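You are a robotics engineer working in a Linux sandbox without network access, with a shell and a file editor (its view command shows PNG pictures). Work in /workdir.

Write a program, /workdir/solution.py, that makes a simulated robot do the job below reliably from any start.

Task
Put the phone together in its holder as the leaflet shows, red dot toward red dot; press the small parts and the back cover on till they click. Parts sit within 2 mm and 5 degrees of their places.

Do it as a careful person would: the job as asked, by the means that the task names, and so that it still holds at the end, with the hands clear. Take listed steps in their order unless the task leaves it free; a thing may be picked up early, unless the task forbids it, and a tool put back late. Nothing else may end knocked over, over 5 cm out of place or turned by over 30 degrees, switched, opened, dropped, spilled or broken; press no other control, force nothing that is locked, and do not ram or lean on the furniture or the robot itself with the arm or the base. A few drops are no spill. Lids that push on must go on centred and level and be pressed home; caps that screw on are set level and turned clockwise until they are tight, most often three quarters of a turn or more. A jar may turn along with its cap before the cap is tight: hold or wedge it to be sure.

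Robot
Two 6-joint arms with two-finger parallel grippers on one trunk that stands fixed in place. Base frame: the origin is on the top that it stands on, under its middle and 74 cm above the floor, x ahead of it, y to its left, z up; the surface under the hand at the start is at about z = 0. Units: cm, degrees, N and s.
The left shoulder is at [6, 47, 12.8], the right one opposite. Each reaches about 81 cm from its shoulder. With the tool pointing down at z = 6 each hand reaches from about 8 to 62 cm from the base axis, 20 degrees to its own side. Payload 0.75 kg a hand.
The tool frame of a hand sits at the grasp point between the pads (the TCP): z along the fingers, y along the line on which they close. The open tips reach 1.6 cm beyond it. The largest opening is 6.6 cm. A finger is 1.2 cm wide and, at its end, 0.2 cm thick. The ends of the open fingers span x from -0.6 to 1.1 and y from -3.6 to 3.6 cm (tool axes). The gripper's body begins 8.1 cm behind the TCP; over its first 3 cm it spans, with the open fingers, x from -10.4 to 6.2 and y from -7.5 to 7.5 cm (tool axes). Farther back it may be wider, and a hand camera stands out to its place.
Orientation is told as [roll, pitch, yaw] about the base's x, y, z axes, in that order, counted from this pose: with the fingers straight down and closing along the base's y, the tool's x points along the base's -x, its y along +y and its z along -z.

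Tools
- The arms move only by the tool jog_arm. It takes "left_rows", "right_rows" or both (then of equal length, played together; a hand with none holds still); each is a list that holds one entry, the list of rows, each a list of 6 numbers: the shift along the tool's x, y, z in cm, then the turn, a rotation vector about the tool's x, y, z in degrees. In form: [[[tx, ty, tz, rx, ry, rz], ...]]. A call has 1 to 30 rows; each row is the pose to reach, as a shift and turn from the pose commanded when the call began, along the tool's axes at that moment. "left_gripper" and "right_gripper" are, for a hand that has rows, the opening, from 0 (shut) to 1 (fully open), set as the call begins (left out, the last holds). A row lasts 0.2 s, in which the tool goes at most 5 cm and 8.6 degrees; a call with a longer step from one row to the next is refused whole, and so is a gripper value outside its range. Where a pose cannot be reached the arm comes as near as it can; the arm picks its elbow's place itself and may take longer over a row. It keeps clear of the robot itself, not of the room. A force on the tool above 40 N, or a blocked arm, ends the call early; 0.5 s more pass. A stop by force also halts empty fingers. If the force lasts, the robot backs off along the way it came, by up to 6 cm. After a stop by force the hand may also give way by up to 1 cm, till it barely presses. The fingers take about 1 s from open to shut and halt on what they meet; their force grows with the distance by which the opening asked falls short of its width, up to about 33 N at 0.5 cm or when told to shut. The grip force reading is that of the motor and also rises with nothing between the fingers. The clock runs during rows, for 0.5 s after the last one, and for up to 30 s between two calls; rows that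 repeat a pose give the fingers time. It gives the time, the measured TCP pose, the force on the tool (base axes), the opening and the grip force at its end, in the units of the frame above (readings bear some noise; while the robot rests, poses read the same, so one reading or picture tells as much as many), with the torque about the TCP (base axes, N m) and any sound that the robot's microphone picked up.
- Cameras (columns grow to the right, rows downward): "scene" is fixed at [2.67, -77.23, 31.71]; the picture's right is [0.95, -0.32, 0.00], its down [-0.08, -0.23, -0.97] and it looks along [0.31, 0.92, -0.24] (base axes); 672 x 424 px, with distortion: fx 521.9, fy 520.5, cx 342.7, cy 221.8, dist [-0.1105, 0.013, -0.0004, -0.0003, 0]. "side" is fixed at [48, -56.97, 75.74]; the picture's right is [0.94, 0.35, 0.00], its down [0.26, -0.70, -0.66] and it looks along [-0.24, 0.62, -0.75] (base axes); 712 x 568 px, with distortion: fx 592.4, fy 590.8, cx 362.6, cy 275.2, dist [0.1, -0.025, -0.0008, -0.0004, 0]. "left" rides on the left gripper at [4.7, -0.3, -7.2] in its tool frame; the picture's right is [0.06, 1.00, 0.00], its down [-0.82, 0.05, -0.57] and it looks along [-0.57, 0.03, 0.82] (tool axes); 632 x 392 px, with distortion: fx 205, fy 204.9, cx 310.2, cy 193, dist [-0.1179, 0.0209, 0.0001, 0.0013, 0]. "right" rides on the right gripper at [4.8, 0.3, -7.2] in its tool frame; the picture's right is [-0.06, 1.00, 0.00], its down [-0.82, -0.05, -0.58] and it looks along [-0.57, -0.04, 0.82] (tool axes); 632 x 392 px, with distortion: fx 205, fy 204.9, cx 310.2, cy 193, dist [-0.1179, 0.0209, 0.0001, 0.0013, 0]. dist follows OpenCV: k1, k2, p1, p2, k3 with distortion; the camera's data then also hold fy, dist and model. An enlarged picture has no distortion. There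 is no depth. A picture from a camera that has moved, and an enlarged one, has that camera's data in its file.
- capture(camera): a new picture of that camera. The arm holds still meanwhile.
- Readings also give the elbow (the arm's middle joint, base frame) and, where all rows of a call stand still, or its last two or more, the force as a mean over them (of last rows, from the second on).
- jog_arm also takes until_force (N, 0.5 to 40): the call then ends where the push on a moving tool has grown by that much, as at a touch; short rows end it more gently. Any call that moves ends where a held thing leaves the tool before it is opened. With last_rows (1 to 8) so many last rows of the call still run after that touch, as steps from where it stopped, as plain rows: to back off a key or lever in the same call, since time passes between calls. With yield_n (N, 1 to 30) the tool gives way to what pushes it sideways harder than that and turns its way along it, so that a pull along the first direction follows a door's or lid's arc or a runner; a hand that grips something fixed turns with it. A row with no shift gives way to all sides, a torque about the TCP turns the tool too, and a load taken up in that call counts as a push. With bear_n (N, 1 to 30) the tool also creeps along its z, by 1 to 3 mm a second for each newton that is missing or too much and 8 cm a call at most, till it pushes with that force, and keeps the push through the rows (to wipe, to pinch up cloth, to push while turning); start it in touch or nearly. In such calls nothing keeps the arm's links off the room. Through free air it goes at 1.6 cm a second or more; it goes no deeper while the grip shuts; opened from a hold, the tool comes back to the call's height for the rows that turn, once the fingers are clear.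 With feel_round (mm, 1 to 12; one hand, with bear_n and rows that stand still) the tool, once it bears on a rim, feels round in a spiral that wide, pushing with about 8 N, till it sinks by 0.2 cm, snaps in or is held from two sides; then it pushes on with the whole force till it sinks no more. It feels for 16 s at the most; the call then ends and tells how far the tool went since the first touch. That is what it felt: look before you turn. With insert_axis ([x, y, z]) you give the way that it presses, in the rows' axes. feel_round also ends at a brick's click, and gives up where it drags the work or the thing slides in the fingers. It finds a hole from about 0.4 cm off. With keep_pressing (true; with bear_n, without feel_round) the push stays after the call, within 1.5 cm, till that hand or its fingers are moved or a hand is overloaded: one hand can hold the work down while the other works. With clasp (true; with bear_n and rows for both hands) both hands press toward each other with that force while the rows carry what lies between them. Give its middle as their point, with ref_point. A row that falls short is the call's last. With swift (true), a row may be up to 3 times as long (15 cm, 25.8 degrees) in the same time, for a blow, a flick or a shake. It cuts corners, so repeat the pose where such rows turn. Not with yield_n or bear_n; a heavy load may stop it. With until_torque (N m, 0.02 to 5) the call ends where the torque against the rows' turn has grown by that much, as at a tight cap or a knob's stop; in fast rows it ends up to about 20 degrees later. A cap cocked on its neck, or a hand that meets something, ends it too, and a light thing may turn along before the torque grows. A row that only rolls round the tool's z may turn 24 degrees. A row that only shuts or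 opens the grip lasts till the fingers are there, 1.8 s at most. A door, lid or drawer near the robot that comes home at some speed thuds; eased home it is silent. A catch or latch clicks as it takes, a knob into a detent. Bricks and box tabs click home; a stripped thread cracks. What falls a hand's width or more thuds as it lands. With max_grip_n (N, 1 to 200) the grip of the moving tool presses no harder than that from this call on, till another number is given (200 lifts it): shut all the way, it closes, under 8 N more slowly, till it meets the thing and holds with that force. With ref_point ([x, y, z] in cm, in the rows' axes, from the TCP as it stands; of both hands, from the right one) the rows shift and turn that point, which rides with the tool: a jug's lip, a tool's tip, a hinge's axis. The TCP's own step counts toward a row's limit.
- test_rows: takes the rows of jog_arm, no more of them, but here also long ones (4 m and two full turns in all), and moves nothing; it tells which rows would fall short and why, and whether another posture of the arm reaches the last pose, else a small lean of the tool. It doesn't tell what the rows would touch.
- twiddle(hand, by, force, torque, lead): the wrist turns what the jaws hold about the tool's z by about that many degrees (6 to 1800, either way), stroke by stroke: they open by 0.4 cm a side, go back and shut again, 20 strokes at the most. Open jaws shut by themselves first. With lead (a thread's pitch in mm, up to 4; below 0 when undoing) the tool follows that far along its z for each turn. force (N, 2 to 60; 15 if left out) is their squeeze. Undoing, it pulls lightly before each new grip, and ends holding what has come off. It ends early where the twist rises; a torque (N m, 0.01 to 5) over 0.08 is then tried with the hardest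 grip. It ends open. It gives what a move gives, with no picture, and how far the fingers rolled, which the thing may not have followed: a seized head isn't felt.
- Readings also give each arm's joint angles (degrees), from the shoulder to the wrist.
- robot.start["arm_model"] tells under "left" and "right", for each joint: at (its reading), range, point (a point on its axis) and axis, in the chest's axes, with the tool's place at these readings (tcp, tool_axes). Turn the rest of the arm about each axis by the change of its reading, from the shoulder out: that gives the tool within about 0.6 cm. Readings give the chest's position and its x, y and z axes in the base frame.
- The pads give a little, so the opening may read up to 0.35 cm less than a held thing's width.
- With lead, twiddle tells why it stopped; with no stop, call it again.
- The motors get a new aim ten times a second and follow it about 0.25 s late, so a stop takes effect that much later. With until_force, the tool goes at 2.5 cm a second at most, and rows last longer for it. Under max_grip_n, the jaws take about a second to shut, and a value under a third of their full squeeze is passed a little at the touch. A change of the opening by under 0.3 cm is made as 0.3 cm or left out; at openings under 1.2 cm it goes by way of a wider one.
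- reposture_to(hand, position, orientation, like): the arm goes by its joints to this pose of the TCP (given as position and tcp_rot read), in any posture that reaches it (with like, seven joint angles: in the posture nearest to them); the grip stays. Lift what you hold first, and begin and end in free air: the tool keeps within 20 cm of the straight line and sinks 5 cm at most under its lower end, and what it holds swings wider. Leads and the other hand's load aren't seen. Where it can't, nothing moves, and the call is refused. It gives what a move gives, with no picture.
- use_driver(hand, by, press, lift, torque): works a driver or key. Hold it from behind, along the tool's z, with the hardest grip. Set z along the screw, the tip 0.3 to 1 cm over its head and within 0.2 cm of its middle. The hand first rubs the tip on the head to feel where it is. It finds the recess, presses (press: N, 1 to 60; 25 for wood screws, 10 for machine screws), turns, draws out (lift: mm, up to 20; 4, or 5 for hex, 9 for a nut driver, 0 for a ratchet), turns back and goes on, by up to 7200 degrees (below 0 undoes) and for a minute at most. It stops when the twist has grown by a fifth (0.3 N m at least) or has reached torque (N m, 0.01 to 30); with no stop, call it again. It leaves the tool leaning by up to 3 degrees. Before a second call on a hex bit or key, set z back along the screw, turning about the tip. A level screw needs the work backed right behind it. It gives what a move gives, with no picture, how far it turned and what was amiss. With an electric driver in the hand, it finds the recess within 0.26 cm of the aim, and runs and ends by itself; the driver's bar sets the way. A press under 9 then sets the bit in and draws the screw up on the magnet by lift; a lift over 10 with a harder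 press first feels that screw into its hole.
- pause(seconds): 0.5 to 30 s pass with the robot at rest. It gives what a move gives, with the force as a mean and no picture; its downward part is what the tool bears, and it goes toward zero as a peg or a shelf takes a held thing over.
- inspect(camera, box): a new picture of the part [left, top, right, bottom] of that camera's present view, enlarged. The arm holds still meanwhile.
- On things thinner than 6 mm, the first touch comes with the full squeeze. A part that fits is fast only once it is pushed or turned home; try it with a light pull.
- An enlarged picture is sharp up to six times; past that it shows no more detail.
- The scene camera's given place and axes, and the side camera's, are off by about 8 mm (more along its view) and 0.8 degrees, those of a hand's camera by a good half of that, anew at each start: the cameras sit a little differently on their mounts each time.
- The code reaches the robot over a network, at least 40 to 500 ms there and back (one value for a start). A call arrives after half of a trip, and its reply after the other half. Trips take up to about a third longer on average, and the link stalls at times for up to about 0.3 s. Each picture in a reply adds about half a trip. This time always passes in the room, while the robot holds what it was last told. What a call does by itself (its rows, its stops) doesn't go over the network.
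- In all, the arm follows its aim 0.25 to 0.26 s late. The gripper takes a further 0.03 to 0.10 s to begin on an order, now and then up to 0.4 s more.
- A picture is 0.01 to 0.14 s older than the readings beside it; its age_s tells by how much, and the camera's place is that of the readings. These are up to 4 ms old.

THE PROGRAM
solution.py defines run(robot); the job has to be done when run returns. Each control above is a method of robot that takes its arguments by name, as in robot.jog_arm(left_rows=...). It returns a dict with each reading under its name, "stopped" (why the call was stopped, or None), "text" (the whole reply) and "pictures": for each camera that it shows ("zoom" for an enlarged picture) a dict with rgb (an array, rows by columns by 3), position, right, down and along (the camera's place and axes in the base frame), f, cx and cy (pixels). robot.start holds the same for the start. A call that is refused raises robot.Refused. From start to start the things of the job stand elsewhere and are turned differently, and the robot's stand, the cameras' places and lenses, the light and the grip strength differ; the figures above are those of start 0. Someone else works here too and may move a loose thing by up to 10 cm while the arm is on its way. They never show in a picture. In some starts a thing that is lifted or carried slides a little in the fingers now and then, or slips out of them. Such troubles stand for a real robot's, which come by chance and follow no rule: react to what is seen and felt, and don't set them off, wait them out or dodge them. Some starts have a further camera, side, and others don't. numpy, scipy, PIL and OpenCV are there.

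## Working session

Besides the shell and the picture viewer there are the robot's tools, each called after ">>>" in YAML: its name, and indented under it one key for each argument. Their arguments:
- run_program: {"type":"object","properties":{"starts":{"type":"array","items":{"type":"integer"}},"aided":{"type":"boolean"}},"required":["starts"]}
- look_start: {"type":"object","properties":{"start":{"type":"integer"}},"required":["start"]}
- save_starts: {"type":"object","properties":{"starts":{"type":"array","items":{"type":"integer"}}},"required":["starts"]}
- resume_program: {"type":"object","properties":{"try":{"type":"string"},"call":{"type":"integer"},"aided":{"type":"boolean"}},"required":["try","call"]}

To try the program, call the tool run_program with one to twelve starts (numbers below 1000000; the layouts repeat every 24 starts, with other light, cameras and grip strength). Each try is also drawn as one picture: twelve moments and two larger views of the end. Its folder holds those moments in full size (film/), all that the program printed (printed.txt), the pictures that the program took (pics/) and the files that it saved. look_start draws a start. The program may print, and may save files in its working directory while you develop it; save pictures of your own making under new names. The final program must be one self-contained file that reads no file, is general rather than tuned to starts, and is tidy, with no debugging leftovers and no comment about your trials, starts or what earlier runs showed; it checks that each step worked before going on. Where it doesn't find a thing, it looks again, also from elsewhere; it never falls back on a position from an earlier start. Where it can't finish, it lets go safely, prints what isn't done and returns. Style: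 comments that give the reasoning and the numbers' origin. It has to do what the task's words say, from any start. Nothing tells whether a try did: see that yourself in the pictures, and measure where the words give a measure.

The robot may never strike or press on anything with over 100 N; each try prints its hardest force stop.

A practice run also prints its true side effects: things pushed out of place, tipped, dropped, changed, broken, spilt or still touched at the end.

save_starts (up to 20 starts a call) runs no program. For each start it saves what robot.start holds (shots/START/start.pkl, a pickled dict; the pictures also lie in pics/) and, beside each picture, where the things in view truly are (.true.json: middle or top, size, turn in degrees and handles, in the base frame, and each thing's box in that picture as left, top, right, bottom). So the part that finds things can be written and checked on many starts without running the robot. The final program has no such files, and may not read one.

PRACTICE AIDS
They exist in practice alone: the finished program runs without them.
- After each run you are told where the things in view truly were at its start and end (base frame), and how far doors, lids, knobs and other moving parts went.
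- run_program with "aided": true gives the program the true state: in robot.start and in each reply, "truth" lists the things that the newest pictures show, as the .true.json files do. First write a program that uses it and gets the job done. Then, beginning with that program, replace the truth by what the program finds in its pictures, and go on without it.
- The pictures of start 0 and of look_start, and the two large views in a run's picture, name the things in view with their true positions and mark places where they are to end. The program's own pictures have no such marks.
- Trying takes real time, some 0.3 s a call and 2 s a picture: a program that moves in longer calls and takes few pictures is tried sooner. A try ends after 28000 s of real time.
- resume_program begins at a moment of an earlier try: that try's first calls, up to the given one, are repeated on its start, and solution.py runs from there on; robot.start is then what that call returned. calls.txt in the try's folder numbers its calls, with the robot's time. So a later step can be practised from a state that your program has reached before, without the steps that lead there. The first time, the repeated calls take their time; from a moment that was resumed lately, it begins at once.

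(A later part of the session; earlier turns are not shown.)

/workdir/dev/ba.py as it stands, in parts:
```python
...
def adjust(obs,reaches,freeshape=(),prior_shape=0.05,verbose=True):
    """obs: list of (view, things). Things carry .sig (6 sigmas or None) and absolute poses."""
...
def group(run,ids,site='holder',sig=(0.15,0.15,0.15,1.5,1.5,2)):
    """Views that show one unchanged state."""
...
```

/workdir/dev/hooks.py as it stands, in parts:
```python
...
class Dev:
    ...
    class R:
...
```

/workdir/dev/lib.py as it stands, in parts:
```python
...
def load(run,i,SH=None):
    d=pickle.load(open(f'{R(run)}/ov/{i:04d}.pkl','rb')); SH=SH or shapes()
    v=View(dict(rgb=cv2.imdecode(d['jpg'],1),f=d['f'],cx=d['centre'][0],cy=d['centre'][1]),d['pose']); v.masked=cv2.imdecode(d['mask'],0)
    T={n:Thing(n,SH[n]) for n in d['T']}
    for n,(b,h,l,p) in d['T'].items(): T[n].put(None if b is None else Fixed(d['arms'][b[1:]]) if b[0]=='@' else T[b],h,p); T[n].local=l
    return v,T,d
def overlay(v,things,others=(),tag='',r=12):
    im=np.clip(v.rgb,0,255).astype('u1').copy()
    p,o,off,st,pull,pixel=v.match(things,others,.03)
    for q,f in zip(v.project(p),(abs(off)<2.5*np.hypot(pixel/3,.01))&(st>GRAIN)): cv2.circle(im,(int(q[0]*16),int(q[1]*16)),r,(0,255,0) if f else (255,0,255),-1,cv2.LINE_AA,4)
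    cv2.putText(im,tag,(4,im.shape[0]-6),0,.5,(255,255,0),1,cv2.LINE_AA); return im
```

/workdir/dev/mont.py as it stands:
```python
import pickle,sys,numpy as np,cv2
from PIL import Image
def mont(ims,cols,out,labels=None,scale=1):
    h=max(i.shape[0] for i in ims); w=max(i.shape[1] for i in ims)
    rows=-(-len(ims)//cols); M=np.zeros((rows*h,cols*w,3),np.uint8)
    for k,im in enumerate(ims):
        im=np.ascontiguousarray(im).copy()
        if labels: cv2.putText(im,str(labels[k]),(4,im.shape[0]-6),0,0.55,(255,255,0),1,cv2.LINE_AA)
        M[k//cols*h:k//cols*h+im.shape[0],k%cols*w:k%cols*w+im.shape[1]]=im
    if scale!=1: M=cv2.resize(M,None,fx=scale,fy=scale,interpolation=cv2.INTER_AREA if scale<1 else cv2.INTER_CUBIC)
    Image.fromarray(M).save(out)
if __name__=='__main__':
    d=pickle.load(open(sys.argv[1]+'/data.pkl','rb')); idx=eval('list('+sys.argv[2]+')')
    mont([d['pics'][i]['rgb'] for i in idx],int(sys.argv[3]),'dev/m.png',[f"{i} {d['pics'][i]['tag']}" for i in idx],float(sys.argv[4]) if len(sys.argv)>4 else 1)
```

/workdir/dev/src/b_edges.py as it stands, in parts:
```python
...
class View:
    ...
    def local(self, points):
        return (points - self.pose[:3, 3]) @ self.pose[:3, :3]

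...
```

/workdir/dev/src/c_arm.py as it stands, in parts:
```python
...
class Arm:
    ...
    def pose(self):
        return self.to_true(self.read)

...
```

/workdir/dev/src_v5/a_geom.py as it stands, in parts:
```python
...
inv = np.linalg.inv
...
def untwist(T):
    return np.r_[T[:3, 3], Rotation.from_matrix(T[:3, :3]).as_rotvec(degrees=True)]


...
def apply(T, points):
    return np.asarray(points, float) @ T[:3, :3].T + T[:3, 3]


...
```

```bash
cd /workdir/dev; cat ba.py; grep -vE "trace" ../runs/076_start0/log.txt | cut -c1-200 | head -90
```

```text
"""Offline bundle adjustment: view poses, thing poses (per group) and outline parameters."""
import glob,pickle,os,sys
src=''.join(open(f).read() for f in sorted(glob.glob('/workdir/dev/src/*.py')))
src=src.replace("        a, b = length / 2 - radius, width / 2 - radius\n","        self.p=np.array([x,y,length,width,radius,*np.resize(z,2)],float); self.k=(contrast,step,corners); self.single=np.size(z)==1; self.round=length==width==2*radius\n        a, b = length / 2 - radius, width / 2 - radius\n")
src=src.replace("    def __init__(self, outlines, boxes=()):\n","    def __init__(self, outlines, boxes=()):\n        self.outlines,self.boxes=outlines,boxes\n")
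exec(src)
exec(open('/workdir/dev/lib.py').read().split('\n',2)[2])
import scipy.sparse as sp, scipy.sparse.linalg as spl
SH=shapes()
def rebuild(shape):
    outs=[]
    for o in shape.outlines:
        p=o.p; n=Outline(*p[:4],min(p[4],p[2]/2,p[3]/2),p[5:],*o.k); n.p=p; n.single=o.single; n.round=o.round; n.p0=getattr(o,'p0',p.copy()); outs.append(n)
    shape.__init__(outs,shape.boxes)
def match(v,things,reach):
    eye=v.pose[:3,3]; out=[]
    for t in things:
        s,T=t.shape,t.pose
        oi=np.concatenate([np.full(len(o.far),i) for i,o in enumerate(s.outlines)])
        facing=((apply(inv(T),eye)-s.far)*s.outward).sum(1)>0
        loc=np.where(facing[:,None],s.near,s.far); P=apply(T,loc); keep=v.free(v.project(P))&(v.local(P)[:,2]>2)
        for u in things:
            b=inv(u.pose); keep[keep]=~u.shape.hides(apply(b,eye),apply(b,P[keep]),np.full(keep.sum(),0.03*(u is not t)))
        if not keep.any(): continue
        P=P[keep]; px,nr=v.across(P,s.along[keep]@T[:3,:3].T); L=v.local(P); pixel=L[:,2]/v.f
        off,st=v.steps(px,nr,s.contrast[keep],np.clip(reach/pixel,2,40))
        pull=np.c_[nr,-(nr*L[:,:2]).sum(1)/L[:,2]]@v.pose[:3,:3].T
        out.append(dict(t=t,P=P,loc=loc[keep],facing=facing[keep],oi=oi[keep],off=off*pixel,st=st,pull=pull,pixel=pixel,n=s.outward[keep]))
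    return out
def adjust(obs,reaches,freeshape=(),prior_shape=0.05,verbose=True):
    """obs: list of (view, things). Things carry .sig (6 sigmas or None) and absolute poses."""
    things=list({id(t):t for v,ts in obs for t in ts}.values())
    for t in things: t.T0=getattr(t,'T0',t.local.copy())
    for n in freeshape: rebuild(SH[n])
    for reach in reaches:
        idx={};N=0;pri=[];cur=[]
        for v,_ in obs: idx[id(v)]=N;N+=6; pri+=[1,1,1,3,3,3]; cur+=[0]*6
        for t in things:
            if t.sig is not None: idx[id(t)]=N;N+=6; pri+=list(t.sig); cur+=list(untwist(inv(t.T0)@t.local))
        for n in freeshape:
            for o in SH[n].outlines:
                idx[id(o)]=N;N+=7; s=np.full(7,prior_shape); 
                if getattr(o,'p0')[4]==0 or o.round: s[4]=1e-5
                if o.single: s[6]=1e-5
                if o.round: s[3]=1e-5
                if n=='holder' and o is SH[n].outlines[0]: s[[0,1,6]]=1e-5
                elif o.p0[0]==0 and o.p0[1]==0: s[:2]=0.003
                pri+=list(s); d=o.p-o.p0; d[s<1e-4]=0; cur+=list(d)
        rows=[];cols=[];vals=[];r=[];tr=[];sc=[];M=0;stat=[]
        def put(c,J):
            rows.append(np.repeat(np.arange(M,M+len(J)),J.shape[1])); cols.append((np.reshape(c,(-1,1))+np.arange(J.shape[1])+np.zeros((len(J),1),int)).ravel()); vals.append(J.ravel())
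        for v,ts in obs:
            for m in match(v,ts,reach):
                t=m['t'];pull=m['pull'];P=m['P']
                def J(T): return np.c_[pull@T[:3,:3],np.radians(np.cross(P-T[:3,3],pull))@T[:3,:3]]
                put(idx[id(v)],-J(v.pose))
                if t.sig is not None: put(idx[id(t)],J(t.pose))
                if t.name in freeshape:
                    pl=pull@t.pose[:3,:3]; O=t.shape.outlines; p=np.array([o.p for o in O])[m['oi']]; single=np.array([o.single for o in O])[m['oi']]; rnd=np.array([o.round for o in O])[m['oi']]
                    sg=np.sign(m['loc'][:,:2]-p[:,:2]); n=m['n'][:,:2]; pn=(pl[:,:2]*n).sum(1)
                    Jo=np.c_[pl[:,0],pl[:,1],np.where(rnd,pn/2,pl[:,0]*sg[:,0]/2*(abs(n[:,0])>1e-6)),pl[:,1]*sg[:,1]/2*(abs(n[:,1])>1e-6)*~rnd,pn*(1-abs(n).sum(1))*~rnd,pl[:,2]*(m['facing']|single),pl[:,2]*(~m['facing']&~single)]
                    put(np.array([idx[id(o)] for o in O])[m['oi']],Jo)
                s=np.hypot(m['pixel']/3,.008); r.append(m['off']); sc.append(s); tr.append(np.clip((m['st']-GRAIN)/(3*GRAIN),0,1)/(16*s**2+(reach/4)**2)); stat.append((t,m['oi'],M,m['st'])); M+=len(P)
        J=sp.csr_matrix((np.concatenate(vals),(np.concatenate(rows),np.concatenate(cols))),(M,N)); r,tr,sc=map(np.concatenate,(r,tr,sc))
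        Pm=sp.diags(1/np.square(pri)); x=np.zeros(N); cur=np.array(cur)
        for w in reach*np.geomspace(1.5,.35,4):
            W=tr*np.maximum(0,1-((r-J@x)/np.maximum(w,3*sc))**2)**2
            H=(J.T@sp.diags(W)@J+Pm).tocsc(); x=spl.spsolve(H,J.T@(W*r)-Pm@cur)
        for v,_ in obs: v.pose=v.pose@twist(x[idx[id(v)]:][:6])
        for t in things:
            if t.sig is not None: t.local=t.local@twist(x[idx[id(t)]:][:6])
        for n in freeshape:
            for o in SH[n].outlines:
                o.p=o.p+x[idx[id(o)]:][:7]
                if o.single: o.p[6]=o.p[5]
                if o.round: o.p[3]=o.p[2]; o.p[4]=o.p[2]/2
            rebuild(SH[n])
        res=r-J@x; good=(abs(res)<2.5*sc)
        if verbose: print('reach',reach,'points',M,'good %.3f'%good.mean(),'rms %.4f'%res[good].std())
    S={}
    for t,oi,M,st in stat:
        for i in np.unique(oi): k=oi==i; S.setdefault((t.name,i),[]).append(np.c_[res[M:M+len(oi)][k],(good[M:M+len(oi)]&(st>GRAIN))[k]])
    return {k:np.vstack(v) for k,v in S.items()}
def group(run,ids,site='holder',sig=(0.15,0.15,0.15,1.5,1.5,2)):
    """Views that show one unchanged state."""
    obs=[];ts=None
    for i in ids:
        v,T,d=load(run,i,SH)
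        if ts is None:
            ts=[]
            for t in T.values():
                if t.site is T[site]:
                    u=Thing(t.name,t.shape,None,t.pose.copy()); u.sig=None if t is T[site] else sig; ts.append(u)
        v=v.without([t for t in T.values() if not isinstance(t.site,Thing)])
        obs.append((v,ts))
    return obs
def report(S,names):
    for n in names:
        for i,o in enumerate(SH[n].outlines):
            a=S.get((n,i),np.zeros((1,2))); print(n,i,np.round(o.p,3),'was',np.round(getattr(o,'p0',o.p),3)[np.abs(getattr(o,'p0',o.p)-o.p)>.012],'n',len(a),'share %.2f'%a[:,1].mean())
[1040 1679s]   locate left holder True 0 share 0.77 shift [ 0.07  0.24 -0.57] turn [ 2.18 -3.7  -3.01]
[1043 1683s]   locate left holder True 1 share 0.76 shift [-0.02 -0.01 -0.4 ] turn [ 2.   -4.44 -3.38]
[1046 1687s]   locate left holder True 2 share 0.76 shift [-0.05 -0.46 -0.08] turn [ 1.92 -3.94 -3.69]
[1049 1690s]   locate left holder True 3 share 0.43 shift [-0.22 -0.84  0.07] turn [ 1.94 -3.49 -3.91]
[1052 1694s]   locate left holder True 4 share 0.49 shift [-0.39 -1.14  0.09] turn [ 2.12 -3.53 -3.88]
[1053 1694s]   look left holder 5 share 0.81 shift [-0.54 -1.2   0.1 ] turn [ 2.19 -3.48 -3.81] z 5.39 | fram 0.68 [5 3 0] | main 0.24 [-1 -6  3] | char 0.71 [ 2 -5  2] | conn 0.92 [ 2  2 -5]
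[1053 1694s] hand [3.46 0.   0.1 ] 57.378782421567884 [[2.87 0.   0.16]
 [4.06 0.   0.04]]
[1058 1704s]   locate right holder True 6 share 0.75 shift [ 0.08  0.34 -0.11] turn [-0.75 -1.68  2.95]
[1061 1708s]   look right holder 7 share 0.90 shift [ 0.13  0.33 -0.11] turn [-0.71 -1.41  2.96] z 4.23 | fram 0.89 [0 2 0] | main 0.78 [ 3 -1 -2] | char 0.72 [4 0 1] | conn 0.98 [-1 -2  1]
[1062 1712s]   grip (0,) {'max_grip_n': 15} 0.0 18.0
[1067 1717s]   settle True 5 calls [0.1  0.15] {} z 3.32 miss [ 0.05  0.05 -0.04] [-0.1 -0.1 -0. ] F [3.4, 6.0, -0.1]
[1069 1718s]   look right holder 8 share 0.88 shift [ 0.13  0.31 -0.11] turn [-0.76 -1.39  2.97] z 3.33 | fram 0.89 [3 1 2] | main 0.77 [2 0 5] | char 0.29 [ 1  1 -2] | conn 0.97 [-4  0 -1]
[1071 1720s]   settle True 2 calls [0.04 0.06] {'lane': 0.05} z 2.90 miss [ 0.01 -0.01  0.05] [ 0.1  0.2 -0. ] F [0.7, 1.0, 0.8]
[1073 1722s] shot free 9 [29.31  6.41  2.93] [0.8, 1.2, 0.9]
[1074 1722s] shot free 10 [29.31  6.41  2.93] [0.8, 1.2, 0.9]
[1075 1724s]   f 0.5 [2.92 0.27 0.82] [1.9, 3.4, 2.0] None
[1077 1725s] shot f0.5 11 [29.31  6.44  2.86] [1.8, 2.6, 1.7]
[1078 1725s] shot f0.5 12 [29.31  6.44  2.86] [1.8, 2.6, 1.7]
[1079 1727s]   f 1 [2.93 0.25 0.74] [1.5, 1.1, 4.8] None
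[1081 1728s] shot f1.0 13 [29.29  6.43  2.81] [0.2, 2.2, 5.0]
[1082 1728s] shot f1.0 14 [29.29  6.43  2.81] [0.2, 2.2, 5.0]
[1083 1730s]   f 2 [2.94 0.25 0.74] [0.1, 0.6, 4.2] None
[1085 1731s] shot f2.0 15 [29.29  6.42  2.81] [-0.7, -0.9, 3.8]
[1086 1731s] shot f2.0 16 [29.29  6.42  2.81] [-0.7, -0.9, 3.8]
[1087 1733s]   f 4 [2.96 0.23 0.74] [-1.2, -1.6, 6.0] None
[1089 1734s] shot f4.0 17 [29.28  6.37  2.8 ] [-1.2, -1.8, 4.9]
[1090 1734s] shot f4.0 18 [29.28  6.37  2.8 ] [-1.2, -1.8, 4.9]
[1091 1736s]   f 7 [2.96 0.23 0.69] [-2.8, -1.7, 8.7] None
[1093 1738s] shot f7.0 19 [29.27  6.39  2.75] [-1.7, -2.9, 7.6]
[1094 1738s] shot f7.0 20 [29.27  6.39  2.75] [-1.7, -2.9, 7.6]
[1095 1740s]   f 10 [2.97 0.23 0.69] [-2.9, -3.6, 10.9] None
[1097 1741s] shot f10.0 21 [29.27  6.39  2.75] [-1.8, -4.8, 10.9]
[1098 1741s] shot f10.0 22 [29.27  6.39  2.75] [-1.8, -4.8, 10.9]
[1099 1743s]   f 14 [2.97 0.23 0.67] [-1.4, -3.3, 16.6] None
[1101 1744s] shot f14.0 23 [29.27  6.39  2.73] [-1.2, -2.8, 15.7]
[1102 1744s] shot f14.0 24 [29.27  6.39  2.73] [-1.2, -2.8, 15.7]
[1103 1746s]   f 18 [2.96 0.25 0.66] [1.1, 2.7, 20.7] None
[1105 1747s] shot f18.0 25 [29.29  6.4   2.72] [1.3, 3.6, 21.0]
[1106 1747s] shot f18.0 26 [29.29  6.4   2.72] [1.3, 3.6, 21.0]
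[1107 1749s]   f 24 [2.95 0.26 0.65] [1.5, 0.7, 26.3] None
[1109 1750s] shot f24.0 27 [29.3   6.41  2.7 ] [0.1, 0.6, 26.6]
[1110 1750s] shot f24.0 28 [29.3   6.41  2.7 ] [0.1, 0.6, 26.6]
[1112 1756s]   grip (6.6,) {} 6.61 0.1
[1114 1758s] shot after 29 [29.2   6.35  5.05] [-1.4, -1.3, -2.1]
[1115 1758s] shot after 30 [29.2   6.35  5.05] [-1.4, -1.3, -2.1]
[1115 1758s] hand [3.56 0.   0.1 ] 57.07673445658006 [[2.97 0.   0.16]
 [4.16 0.   0.04]]
[1119 1762s]   locate right holder True 31 share 0.46 shift [ 0.16  0.32 -0.04] turn [-0.81 -0.84  3.11]
[1122 1766s]   look right holder 32 share 0.77 shift [ 0.16  0.3  -0.12] turn [-0.75 -1.3   3.07] z 3.95 | fram 0.89 [0 3 0] | main 0.76 [ 5 -3  5] | char 0.54 [ 4 -1  0] | conn 0.23 [-2 -3 -5]
[1123 1770s]   grip (0,) {'max_grip_n': 15} 0.0 17.3
[1125 1772s]   settle True 2 calls [0.1  0.15] {} z 3.33 miss [ 0.04 -0.07 -0.09] [-0.   0.3 -0.1] F [-1.6, -2.9, -1.6]
[1127 1774s]   look right holder 33 share 0.76 shift [ 0.13  0.32 -0.11] turn [-0.73 -1.28  3.05] z 3.35 | fram 0.81 [4 1 3] | main 0.80 [ 1 -3  3] | char 0.15 [0 2 0] | conn 0.31 [ -1  -4 -11]
[1144 1804s]   settle True 17 calls [0.04 0.06] {'lane': 0.05} z 2.91 miss [ 0.01 -0.02 -0.05] [ 0.1  0.  -0. ] F [1.4, 2.2, -0.1]
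[1145 1804s] shot free 34 [29.28  6.31  2.87] [1.4, 2.2, -0.1]
[1146 1804s] shot free 35 [29.28  6.31  2.87] [1.4, 2.2, -0.1]
[1147 1806s]   f 0.5 [3.09 0.21 0.8 ] [-0.4, -1.9, -0.5] None
[1149 1807s] shot f0.5 36 [29.25  6.27  2.84] [-0.9, -1.9, 0.4]
[1150 1807s] shot f0.5 37 [29.25  6.27  2.84] [-0.9, -1.9, 0.4]
[1151 1808s]   f 1 [3.05 0.18 0.68] [2.1, 4.1, 7.7] None
[1153 1810s] shot f1.0 38 [29.24  6.31  2.75] [1.6, 3.4, 6.8]
[1154 1810s] shot f1.0 39 [29.24  6.31  2.75] [1.6, 3.4, 6.8]
[1155 1812s]   f 2 [3.03 0.2  0.68] [-0.8, 0.3, 5.2] None
[1157 1813s] shot f2.0 40 [29.25  6.32  2.75] [-0.1, -0.9, 5.6]
[1158 1813s] shot f2.0 41 [29.25  6.32  2.75] [-0.1, -0.9, 5.6]
[1159 1815s]   f 4 [3.03 0.2  0.68] [1.2, 2.4, 8.5] None
[1161 1816s] shot f4.0 42 [29.25  6.31  2.75] [1.5, 2.5, 7.6]
[1162 1816s] shot f4.0 43 [29.25  6.31  2.75] [1.5, 2.5, 7.6]
[1163 1818s]   f 7 [3.05 0.19 0.67] [2.9, 4.5, 12.3] None
[1165 1819s] shot f7.0 44 [29.24  6.31  2.74] [1.9, 3.8, 12.1]
[1166 1819s] shot f7.0 45 [29.24  6.31  2.74] [1.9, 3.8, 12.1]
[1167 1821s]   f 10 [3.06 0.19 0.67] [0.8, 1.4, 12.6] None
[1169 1822s] shot f10.0 46 [29.24  6.29  2.74] [0.4, 0.4, 12.6]
[1170 1822s] shot f10.0 47 [29.24  6.29  2.74] [0.4, 0.4, 12.6]
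[1171 1824s]   f 14 [3.08 0.18 0.66] [-0.5, -0.7, 15.3] None
[1173 1826s] shot f14.0 48 [29.23  6.27  2.73] [-1.4, -0.2, 16.3]
[1174 1826s] shot f14.0 49 [29.23  6.27  2.73] [-1.4, -0.2, 16.3]
[1175 1828s]   f 18 [3.08 0.19 0.65] [0.4, 1.6, 20.8] None
[1177 1829s] shot f18.0 50 [29.24  6.26  2.72] [-1.2, 1.2, 20.9]
[1178 1829s] shot f18.0 51 [29.24  6.26  2.72] [-1.2, 1.2, 20.9]
[1179 1831s]   f 24 [3.09 0.19 0.64] [1.4, 5.8, 27.1] None
[1181 1832s] shot f24.0 52 [29.24  6.26  2.71] [2.8, 4.7, 26.7]
[1182 1832s] shot f24.0 53 [29.24  6.26  2.71] [2.8, 4.7, 26.7]
[1184 1838s]   grip (6.6,) {} 6.57 0.1
[1186 1839s] shot after 54 [29.21  6.05  4.64] [-0.7, -1.6, -2.0]
[1187 1839s] shot after 55 [29.21  6.05  4.64] [-0.7, -1.6, -2.0]
[1187 1839s] hand [3.36 0.   0.1 ] 57.23087170278359 [[2.77 0.   0.16]
 [3.96 0.   0.04]]
[1191 1843s]   locate right holder True 56 share 0.46 shift [ 0.13  0.31 -0.06] turn [-0.75 -1.2   3.12]
[1194 1847s]   look right holder 57 share 0.78 shift [ 0.13  0.32 -0.12] turn [-0.75 -1.31  3.02] z 4.20 | fram 0.76 [5 3 0] | main 0.59 [ 1 -2  5] | char 0.61 [ 1 -1  0] | conn 0.40 [ 4 -6 -8]
```

```bash
cd /workdir/dev; cat > b3.py <<'E'
from ba import *
from mont import mont
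run=sys.argv[1]; ids=eval(sys.argv[2])
ims=[];poses=None;last=None
for i in ids:
    obs=group(run,[i,i+1]); T={t.name:t for t in obs[0][1]}
    for n,t in T.items(): t.sig=(.03,.03,.01,.1,.1,.5) if n not in('holder',) else None
    S=T['connector strip']; S.sig=(.2,.2,.2,5,3,3)
    F=T['frame']; F.local=F.local@pose(z=0.058)
    for n,z in (('main board',.05),('charging board',.05),('battery',.05)): T[n].local=T[n].local@pose(z=z)
    if last is not None: S.local=last
    else: S.local=S.local@pose(z=.1)
    if poses is not None: obs[1][0].pose=poses
    st=adjust(obs,(.4,.3,.2,.15,.12,.1,.07,.05,.04,.03,.03),verbose=False); poses=obs[1][0].pose; last=S.local
    L=inv(F.pose)@S.pose
    d=pickle.load(open(f"{R(run)}/ov/{i:04d}.pkl",'rb'))
    print(i,d['tag'],untwist(L),'ends',apply(L,[[4.06,0,0],[-4.06,0,0]])[:,2],'share %.2f'%np.vstack([v for k,v in st.items() if k[0]=='connector strip'])[:,1].mean())
    ims.append(overlay(obs[1][0],[S],obs[1][1][:0],d['tag'],8))
mont([ims[k] for k in eval(sys.argv[3])],2,'m.png',None,1.2)
E
python3 b3.py 076 "range(9,31,2)" "(0,2,4,5,9,10)"
```

```text
9 free [-1.031  0.289  0.745  2.904 -0.237 -0.294] ends [0.761 0.728] share 0.88
11 f0.5 [-1.023  0.298  1.064  3.104  5.074 -0.588] ends [0.704 1.424] share 0.86
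13 f1.0 [-1.018  0.294  1.098  3.099  6.2   -0.719] ends [0.658 1.537] share 0.85
15 f2.0 [-1.012  0.291  1.098  3.137  6.191 -0.696] ends [0.659 1.537] share 0.85
17 f4.0 [-0.964  0.269  1.082  3.044  6.042 -0.672] ends [0.654 1.511] share 0.85
19 f7.0 [-0.788  0.272  0.928  4.603  6.104 -0.991] ends [0.494 1.362] share 0.34
21 f10.0 [-0.81   0.292  0.732  2.921  1.55  -0.892] ends [0.621 0.844] share 0.63
23 f14.0 [-1.039  0.316  0.73   2.983  1.281 -1.25 ] ends [0.637 0.823] share 0.86
25 f18.0 [-1.045  0.317  0.728  3.008  1.279 -1.27 ] ends [0.635 0.821] share 0.85
27 f24.0 [-1.047  0.319  0.725  2.988  1.24  -1.312] ends [0.635 0.815] share 0.85
29 after [-1.223 -0.115  0.845  0.062  1.567  3.774] ends [0.734 0.955] share 0.86
```

View /workdir/dev/m.png

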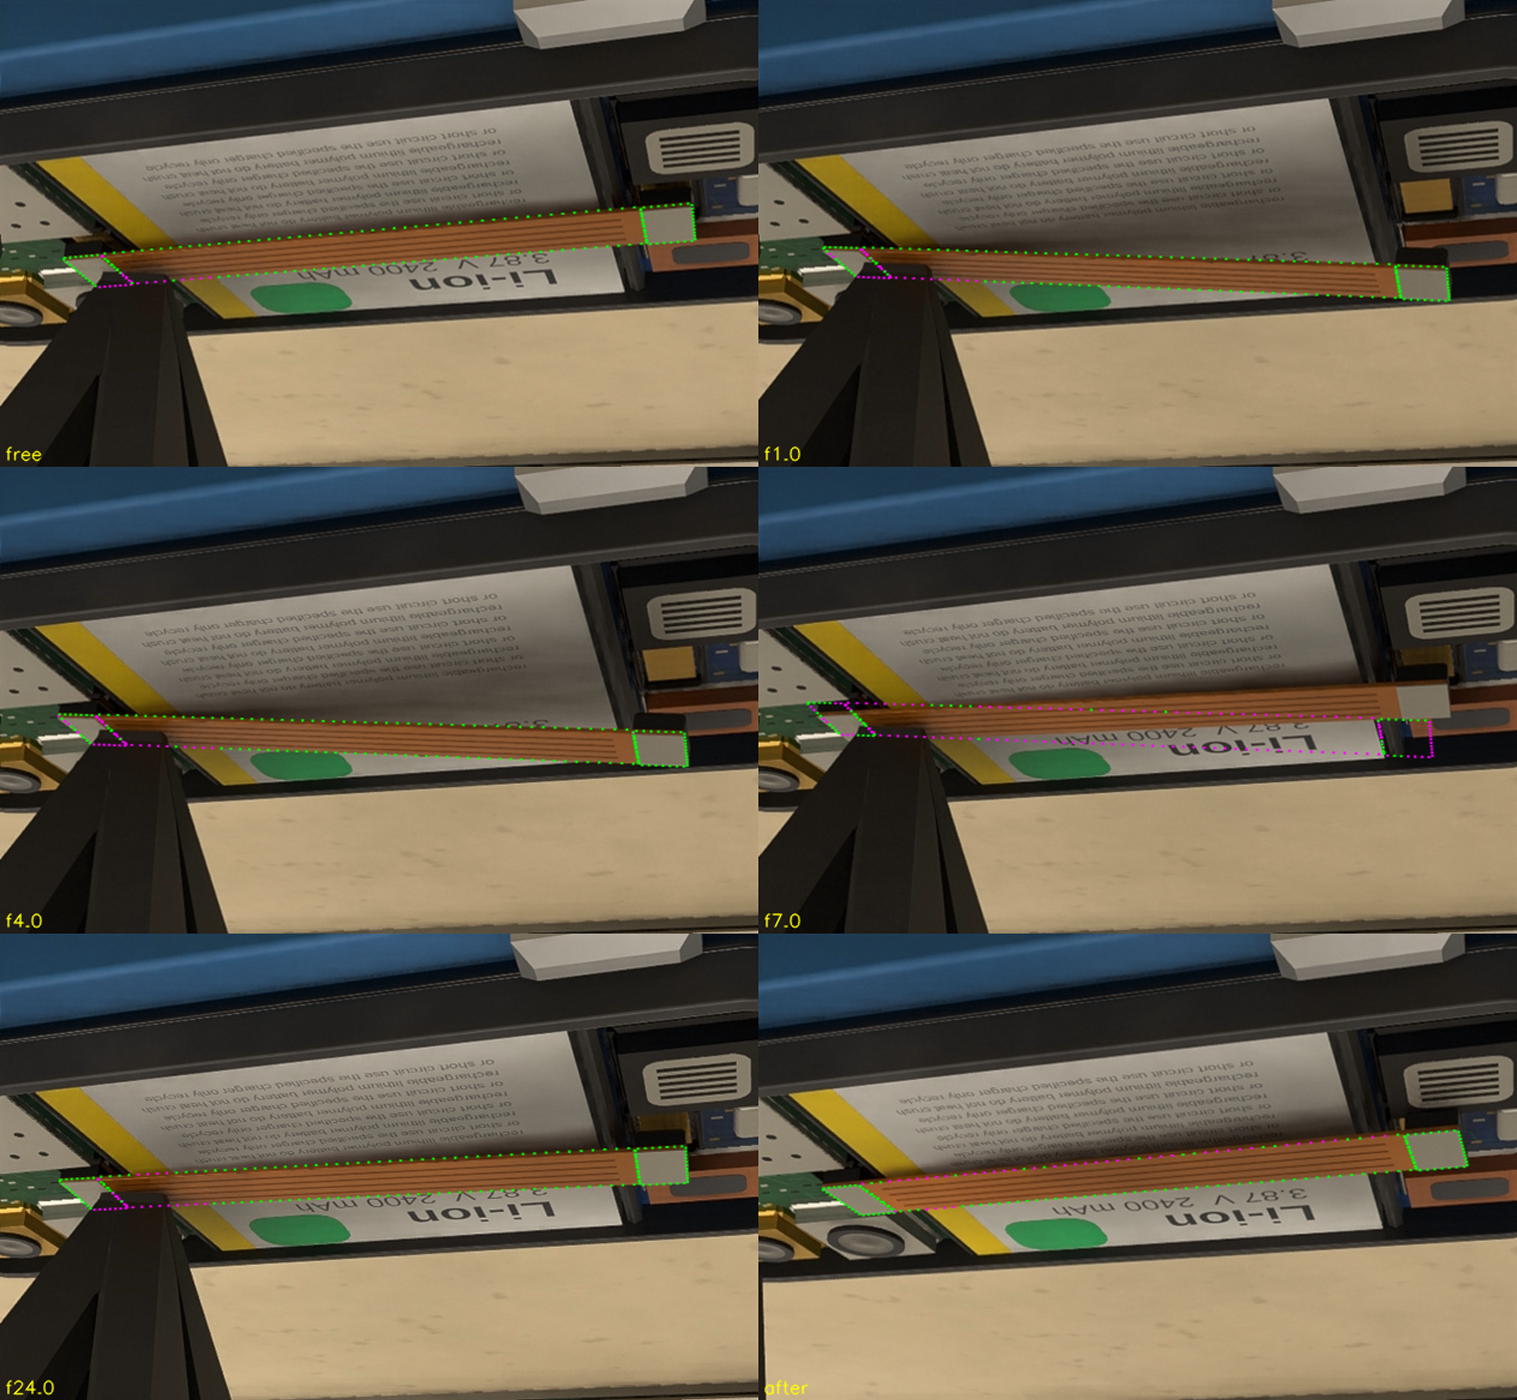

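```bash
cd /workdir/runs; for r in 063 065 066 067 068 069 070 071 072 073 074; do echo "=== $r"; sed -n '/^def run/,$p' ${r}_start0/solution.py | cut -c1-260 | tail -n +2 | head -24; done
```

```text
=== 063
    job=begin(robot)
    if RESUME is None: job.prepare()
    todo=[s for s in STEPS[:LAST] if getattr(job.things[s.name].site,'name','')!='holder']
    try:
      for step in todo:
        a=job.arms[step.board]
        if job.things[step.name].base is not a:
            checkpoint(job,'pick '+step.name)
            if step.width>6: job.rehearse(a,step)
            note('picked',job.pick(a,step))
        checkpoint(job,'place '+step.name); note('placed',job.place(a,step))
        for spot in step.presses: checkpoint(job,'press '+step.name); note('pressed',job.press(a,step,spot))
    finally: checkpoint(job,'end')
LAST=11
=== 065
    job=begin(robot); a=job.arms['right']
    try:
        for spot in ((0,0,0.025),(4.06,0,0.04),(-4.06,0,0.04),(2,0,0.025),(-2,0,0.025)):
            r=job.press(a,STEPS[9],spot); note('pressed',spot,r); checkpoint(job,'x')
    finally: checkpoint(job,'end')
=== 066
    job=begin(robot); h=job.holder; F=job.things['frame'].pose; part=job.things['connector strip']
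    for side,x,yaw in (('right',4.06,180),('left',-4.06,0)):
        a=job.arms[side]
        job.approach(a,h,F@pose(x,0,4,yaw),FULL_OPENING)
        for dx,z,lean,turn in ((1,3.5,15,0),(2,3.5,35,0),(2,3.5,48,0),(2,3.5,40,30),(2,3.5,40,-30),(1,3.5,10,80*a.sign),(1,3.5,35,80*a.sign)):
            goal=part.pose@pose(x,0,0,yaw+turn)@pose(-dx,0,z-0.7)@twist([0,0,0,0,-lean,0])
            try:
                a.travel(goal,1.5); job.locate(a,h); v=job.look(a,h,part)
                v=a.picture(rectangle(part.pose@pose(x),1,1)); record(v,job.on(h),[],'close')
            except Trouble as e: note('TROUBLE',e)
        a.travel(F@pose(x,0,5,yaw)); job.park(a)
=== 067
    job=begin(robot); h=job.holder; F=job.things['frame'].pose; part=job.things['connector strip']; step=STEPS[9]
    a,b=job.arms['right'],job.arms['left']
    part.put(job.things['frame'],pose(-1.03,0.276,0.79),HOME)
    job.approach(b,h,F@pose(-4.06,0,4,0),FULL_OPENING)
    b.travel(part.pose@pose(-4.06)@pose(-1,0,2.8)@twist([0,0,0,0,-15,0]),1.5); job.locate(b,h)
    b.travel(part.pose@pose(-4.06)@pose(-2,0,2.8)@twist([0,0,0,0,-35,0]),1.5); job.locate(b,h)
    b.travel(part.pose@pose(-4.06)@pose(-4,0,3.3)@twist([0,0,0,0,-48,0]),1.5); job.locate(b,h); job.look(b,h,part)
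    def shots(tag):
        for arm,x in ((a,4.06),(b,-4.06)): note('shot',tag,record(arm.picture(rectangle(part.pose@pose(x),1,1)),job.on(h),[],tag),a.pose[:3,3],a.reading('contact_force'))
    for spot in ((0,0,0.025),(0,-1.5,0.62-0.79)):
        hand=job.hand_on(a,step,spot,0,0)
        a.travel(pose(z=3)@part.pose@hand,2); a.aim(a.command); job.locate(a,h); a.travel(pose(z=1.2)@part.pose@hand,1); job.look(a,h,part)
        goal=part.pose@hand; a.grip(0,max_grip_n=15); a.settle(pose(z=0.5)@goal,0.1,0.15); a.settle(pose(z=0.1)@goal,0.07,0.08,lane=0.1)
        shots('free'); joints=a.joints; share=-np.degrees(a.chain.forward(joints)[1][2])/100/STIFFNESS
        for f in (1,2,3,4,6,8,11,15,20,25,30,35,38):
            st=a.play([a.chain.forward(a.lead(joints,f*share))[0]]*3)
            low=apply(inv(F)@a.pose,[[.6,0,0],[-.6,0,0]]); note('  f',f,low[low[:,2].argmin()].round(3),a.reading('contact_force'),st)
            if f in (4,15,35): shots('f%d'%f)
            if st: break
        a.travel(pose(z=2)@goal,0.7); a.grip(FULL_OPENING); shots('after')
=== 068
    job=begin(robot); h=job.holder; F=job.things['frame'].pose; part=job.things['connector strip']; step=STEPS[9]
    a,b=job.arms['right'],job.arms['left']
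    part.put(job.things['frame'],pose(-1.03,0.276,0.79),HOME)
    job.approach(b,h,F@pose(-4.06,0,4,0),FULL_OPENING)
    for turn,dx,z,lean in ((0,1,3,10),(40,1,3,15),(70,2,3,25),(70,4,3,35),(70,6,2.5,40)):
        b.travel(part.pose@pose(-1,0,0,turn)@pose(-dx,0,z)@twist([0,0,0,0,-lean,0]),1.5); job.locate(b,h)
    job.look(b,h,part)
    def shots(tag):
        for arm in (a,b): note('shot',tag,record(arm.picture(part.corners(0.6)),job.on(h),[],tag),a.pose[:3,3],a.reading('contact_force'))
    for spot in ((0,0,0.025),(4.06,0,0.025),(2,0,0.025)):
        hand=job.hand_on(a,step,spot,0,0)
        a.travel(pose(z=3)@part.pose@hand,2); a.aim(a.command); job.locate(a,h); a.travel(pose(z=1.2)@part.pose@hand,1); job.look(a,h,part)
        goal=part.pose@hand; a.grip(0,max_grip_n=15); a.settle(pose(z=0.5)@goal,0.1,0.15); a.settle(pose(z=0.1)@goal,0.07,0.08,lane=0.1)
        shots('free'); joints=a.joints; share=-np.degrees(a.chain.forward(joints)[1][2])/100/STIFFNESS
        for f in (0.5,1,2,4,8,15,25,35):
            st=a.play([a.chain.forward(a.lead(joints,f*share))[0]]*3)
            low=apply(inv(F)@a.pose,[[.6,0,0],[-.6,0,0]]); note('  f',f,low[low[:,2].argmin()].round(3),a.reading('contact_force'),st)
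            if f in (1,4,15,35): shots('f%d'%f)
            if st: break
        a.travel(pose(z=2)@goal,0.7); a.grip(FULL_OPENING); shots('after')
=== 069
    job=begin(robot); h=job.holder; part=job.things['connector strip']; step=STEPS[9]
    a,b=job.arms['right'],job.arms['left']
    note('picked',job.pick(a,step)); checkpoint(job,'in hand')
    note('placed',job.place(a,step)); checkpoint(job,'laid')
    note('pressed',job.press(a,step,(0,0,0.025))); checkpoint(job,'end')
=== 070
    job=begin(robot); h=job.holder; part=job.things['connector strip']; step=STEPS[9]; F=job.things['frame'].pose
    a,b=job.arms['right'],job.arms['left']
    for x,run_up in ((3.3,0),(3.3,0.01),(3.3,1.2),(0,1.2),(3.3,2.5),(-4.4,1.2)):
        hand=job.hand_on(a,step,(x,0,0.025),0,0)
        a.travel(pose(z=3)@part.pose@hand,2); a.aim(a.command); job.locate(a,h); a.travel(pose(z=1.2)@part.pose@hand,1); job.look(a,h,part)
        goal=part.pose@hand; a.grip(0,max_grip_n=15); a.settle(pose(z=0.5)@goal,0.1,0.15); a.settle(pose(z=0.15)@goal,0.07,0.08,lane=0.1)
        if not run_up: a.push(np.arange(4,34,3))
        else:
            joints=a.joints; share=-np.degrees(a.chain.forward(joints)[1][2])/100/STIFFNESS
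            down=a.chain.forward(a.lead(joints,22*share))[0]
            if run_up>0.1: a.travel(pose(z=run_up)@goal,1)
            st=a.play([down]*3)
            low=apply(inv(F)@a.pose,[[.6,0,0],[-.6,0,0]]); note('  fast',x,run_up,low[low[:,2].argmin()].round(3),a.reading('contact_force'),st)
            a.play([a.chain.forward(a.lead(joints,s*22*share))[0] for s in (.6,.3,0)])
        a.travel(pose(z=2)@goal,0.7); a.grip(FULL_OPENING); job.measure([job.look(a,h,part)],part,LET_GO)
        if job.link.clicks: break
    checkpoint(job,'end')
=== 071
    job=begin(robot); h=job.holder; part=job.things['connector strip']; step=STEPS[9]; F=job.things['frame'].pose
    a,b=job.arms['right'],job.arms['left']
    for x,run_up in ((3.3,1.0),(0,1.0),(-4.0,1.0),(3.8,1.0),(0,2.5)):
        hand=job.hand_on(a,step,(x,0,0.025),0,0)
        a.travel(pose(z=3)@part.pose@hand,2); a.aim(a.command); job.locate(a,h); a.travel(pose(z=1.2)@part.pose@hand,1); job.look(a,h,part)
        goal=part.pose@hand; a.grip(0,max_grip_n=15); a.settle(pose(z=0.5)@goal,0.1,0.15); a.settle(pose(z=0.15)@goal,0.07,0.08,lane=0.1)
        if not run_up: a.push(np.arange(4,34,3))
        else:
            joints=a.joints; share=-np.degrees(a.chain.forward(joints)[1][2])/100/STIFFNESS
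            down=a.chain.forward(a.lead(joints,22*share))[0]
            if run_up>0.1: a.travel(pose(z=run_up)@goal,1)
            st=a.play([down]*3,swift=True)
            low=apply(inv(F)@a.pose,[[.6,0,0],[-.6,0,0]]); note('  fast',x,run_up,low[low[:,2].argmin()].round(3),a.reading('contact_force'),st)
            a.play([a.chain.forward(a.lead(joints,s*22*share))[0] for s in (.6,.3,0)])
        a.travel(pose(z=2)@goal,0.7); a.grip(FULL_OPENING); job.measure([job.look(a,h,part)],part,LET_GO)
        if job.link.clicks: break
    checkpoint(job,'end')
=== 072
    job=begin(robot); h=job.holder; part=job.things['connector strip']; step=STEPS[9]; F=job.things['frame'].pose
    a,b=job.arms['right'],job.arms['left']
    for x,mode in ((3.6,'hard'),(3.6,'bear'),(3.6,'feel'),(0,'feel')):
        hand=job.hand_on(a,step,(x,0,0.025),0,0)
        a.travel(pose(z=3)@part.pose@hand,2); a.aim(a.command); job.locate(a,h); a.travel(pose(z=1.2)@part.pose@hand,1); job.look(a,h,part)
        goal=part.pose@hand; a.grip(0,max_grip_n=15); a.settle(pose(z=0.5)@goal,0.1,0.15); a.settle(pose(z=0.12)@goal,0.07,0.08,lane=0.1)
        if mode=='hard': a.push([1,2,3,4,6,10,15,20,25,30,34,38,42,46,50,55])
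        else:
            ax=(inv(a.read@inv(TIPS))[:3,:3]@[0,0,-1]).tolist()
            k=dict(bear_n=30) if mode=='bear' else dict(bear_n=25,feel_round=1.5,insert_axis=ax)
            st=a.play([a.command]*(30 if mode=='bear' else 3),**k)
            low=apply(inv(F)@a.pose,[[.6,0,0],[-.6,0,0]]); note('  mode',mode,x,low[low[:,2].argmin()].round(3),a.reading('contact_force'),st)
        a.aim(a.read); a.travel(pose(z=2)@goal,0.7); a.grip(FULL_OPENING); job.measure([job.look(a,h,part)],part,LET_GO)
        if job.link.clicks: break
    checkpoint(job,'end')
=== 073
    job=begin(robot); h=job.holder; part=job.things['connector strip']; step=STEPS[9]
    a,b=job.arms['right'],job.arms['left']; step.place=(-1.06,0.28,0.66,180)
    note('picked',job.pick(a,step)); checkpoint(job,'in hand')
    note('placed',job.place(a,step)); checkpoint(job,'laid')
    for x in (0,-3.6,3.6):
        note('pressed',job.press(a,step,(x,0,0.025))); checkpoint(job,'end')
        if job.link.clicks: break
=== 074
    job=begin(robot); h=job.holder; F=job.things['frame'].pose; part=job.things['loudspeaker']; step=STEPS[7]
    a,b=job.arms['right'],job.arms['left']
    job.approach(b,h,F@pose(-12,0,4,0),FULL_OPENING)
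    for turn,dx,z,lean in ((0,5,3,10),(30,5,3,20),(45,4,2.5,35)):
        b.travel(part.pose@pose(0,0,0,turn)@pose(-dx,0,z)@twist([0,0,0,0,-lean,0]),1.5); job.locate(b,h)
    job.look(b,h,part)
    def shots(tag):
        for arm in (a,b): note('shot',tag,record(arm.picture(part.corners(1.6)),job.on(h),[],tag),a.pose[:3,3],a.reading('contact_force'))
    hand=job.hand_on(a,step,step.presses[0],0,0)
    a.travel(pose(z=1.2)@part.pose@hand,1); job.look(a,h,part); shots('free')
    goal=part.pose@hand; a.grip(0,max_grip_n=15); a.settle(pose(z=0.5)@goal,0.1,0.15); a.settle(pose(z=0.12)@goal,0.07,0.08,lane=0.1)
    shots('free'); joints=a.joints; share=-np.degrees(a.chain.forward(joints)[1][2])/100/STIFFNESS
    for f in (1,2.5,4,5.5,7,8.5,10,11.5,13,14.5,16,18):
        st=a.play([a.chain.forward(a.lead(joints,f*share))[0]]*3)
        shots('f%.1f'%f)
        if job.link.clicks: break
    a.travel(pose(z=2)@goal,0.7); a.grip(FULL_OPENING); shots('after')
```

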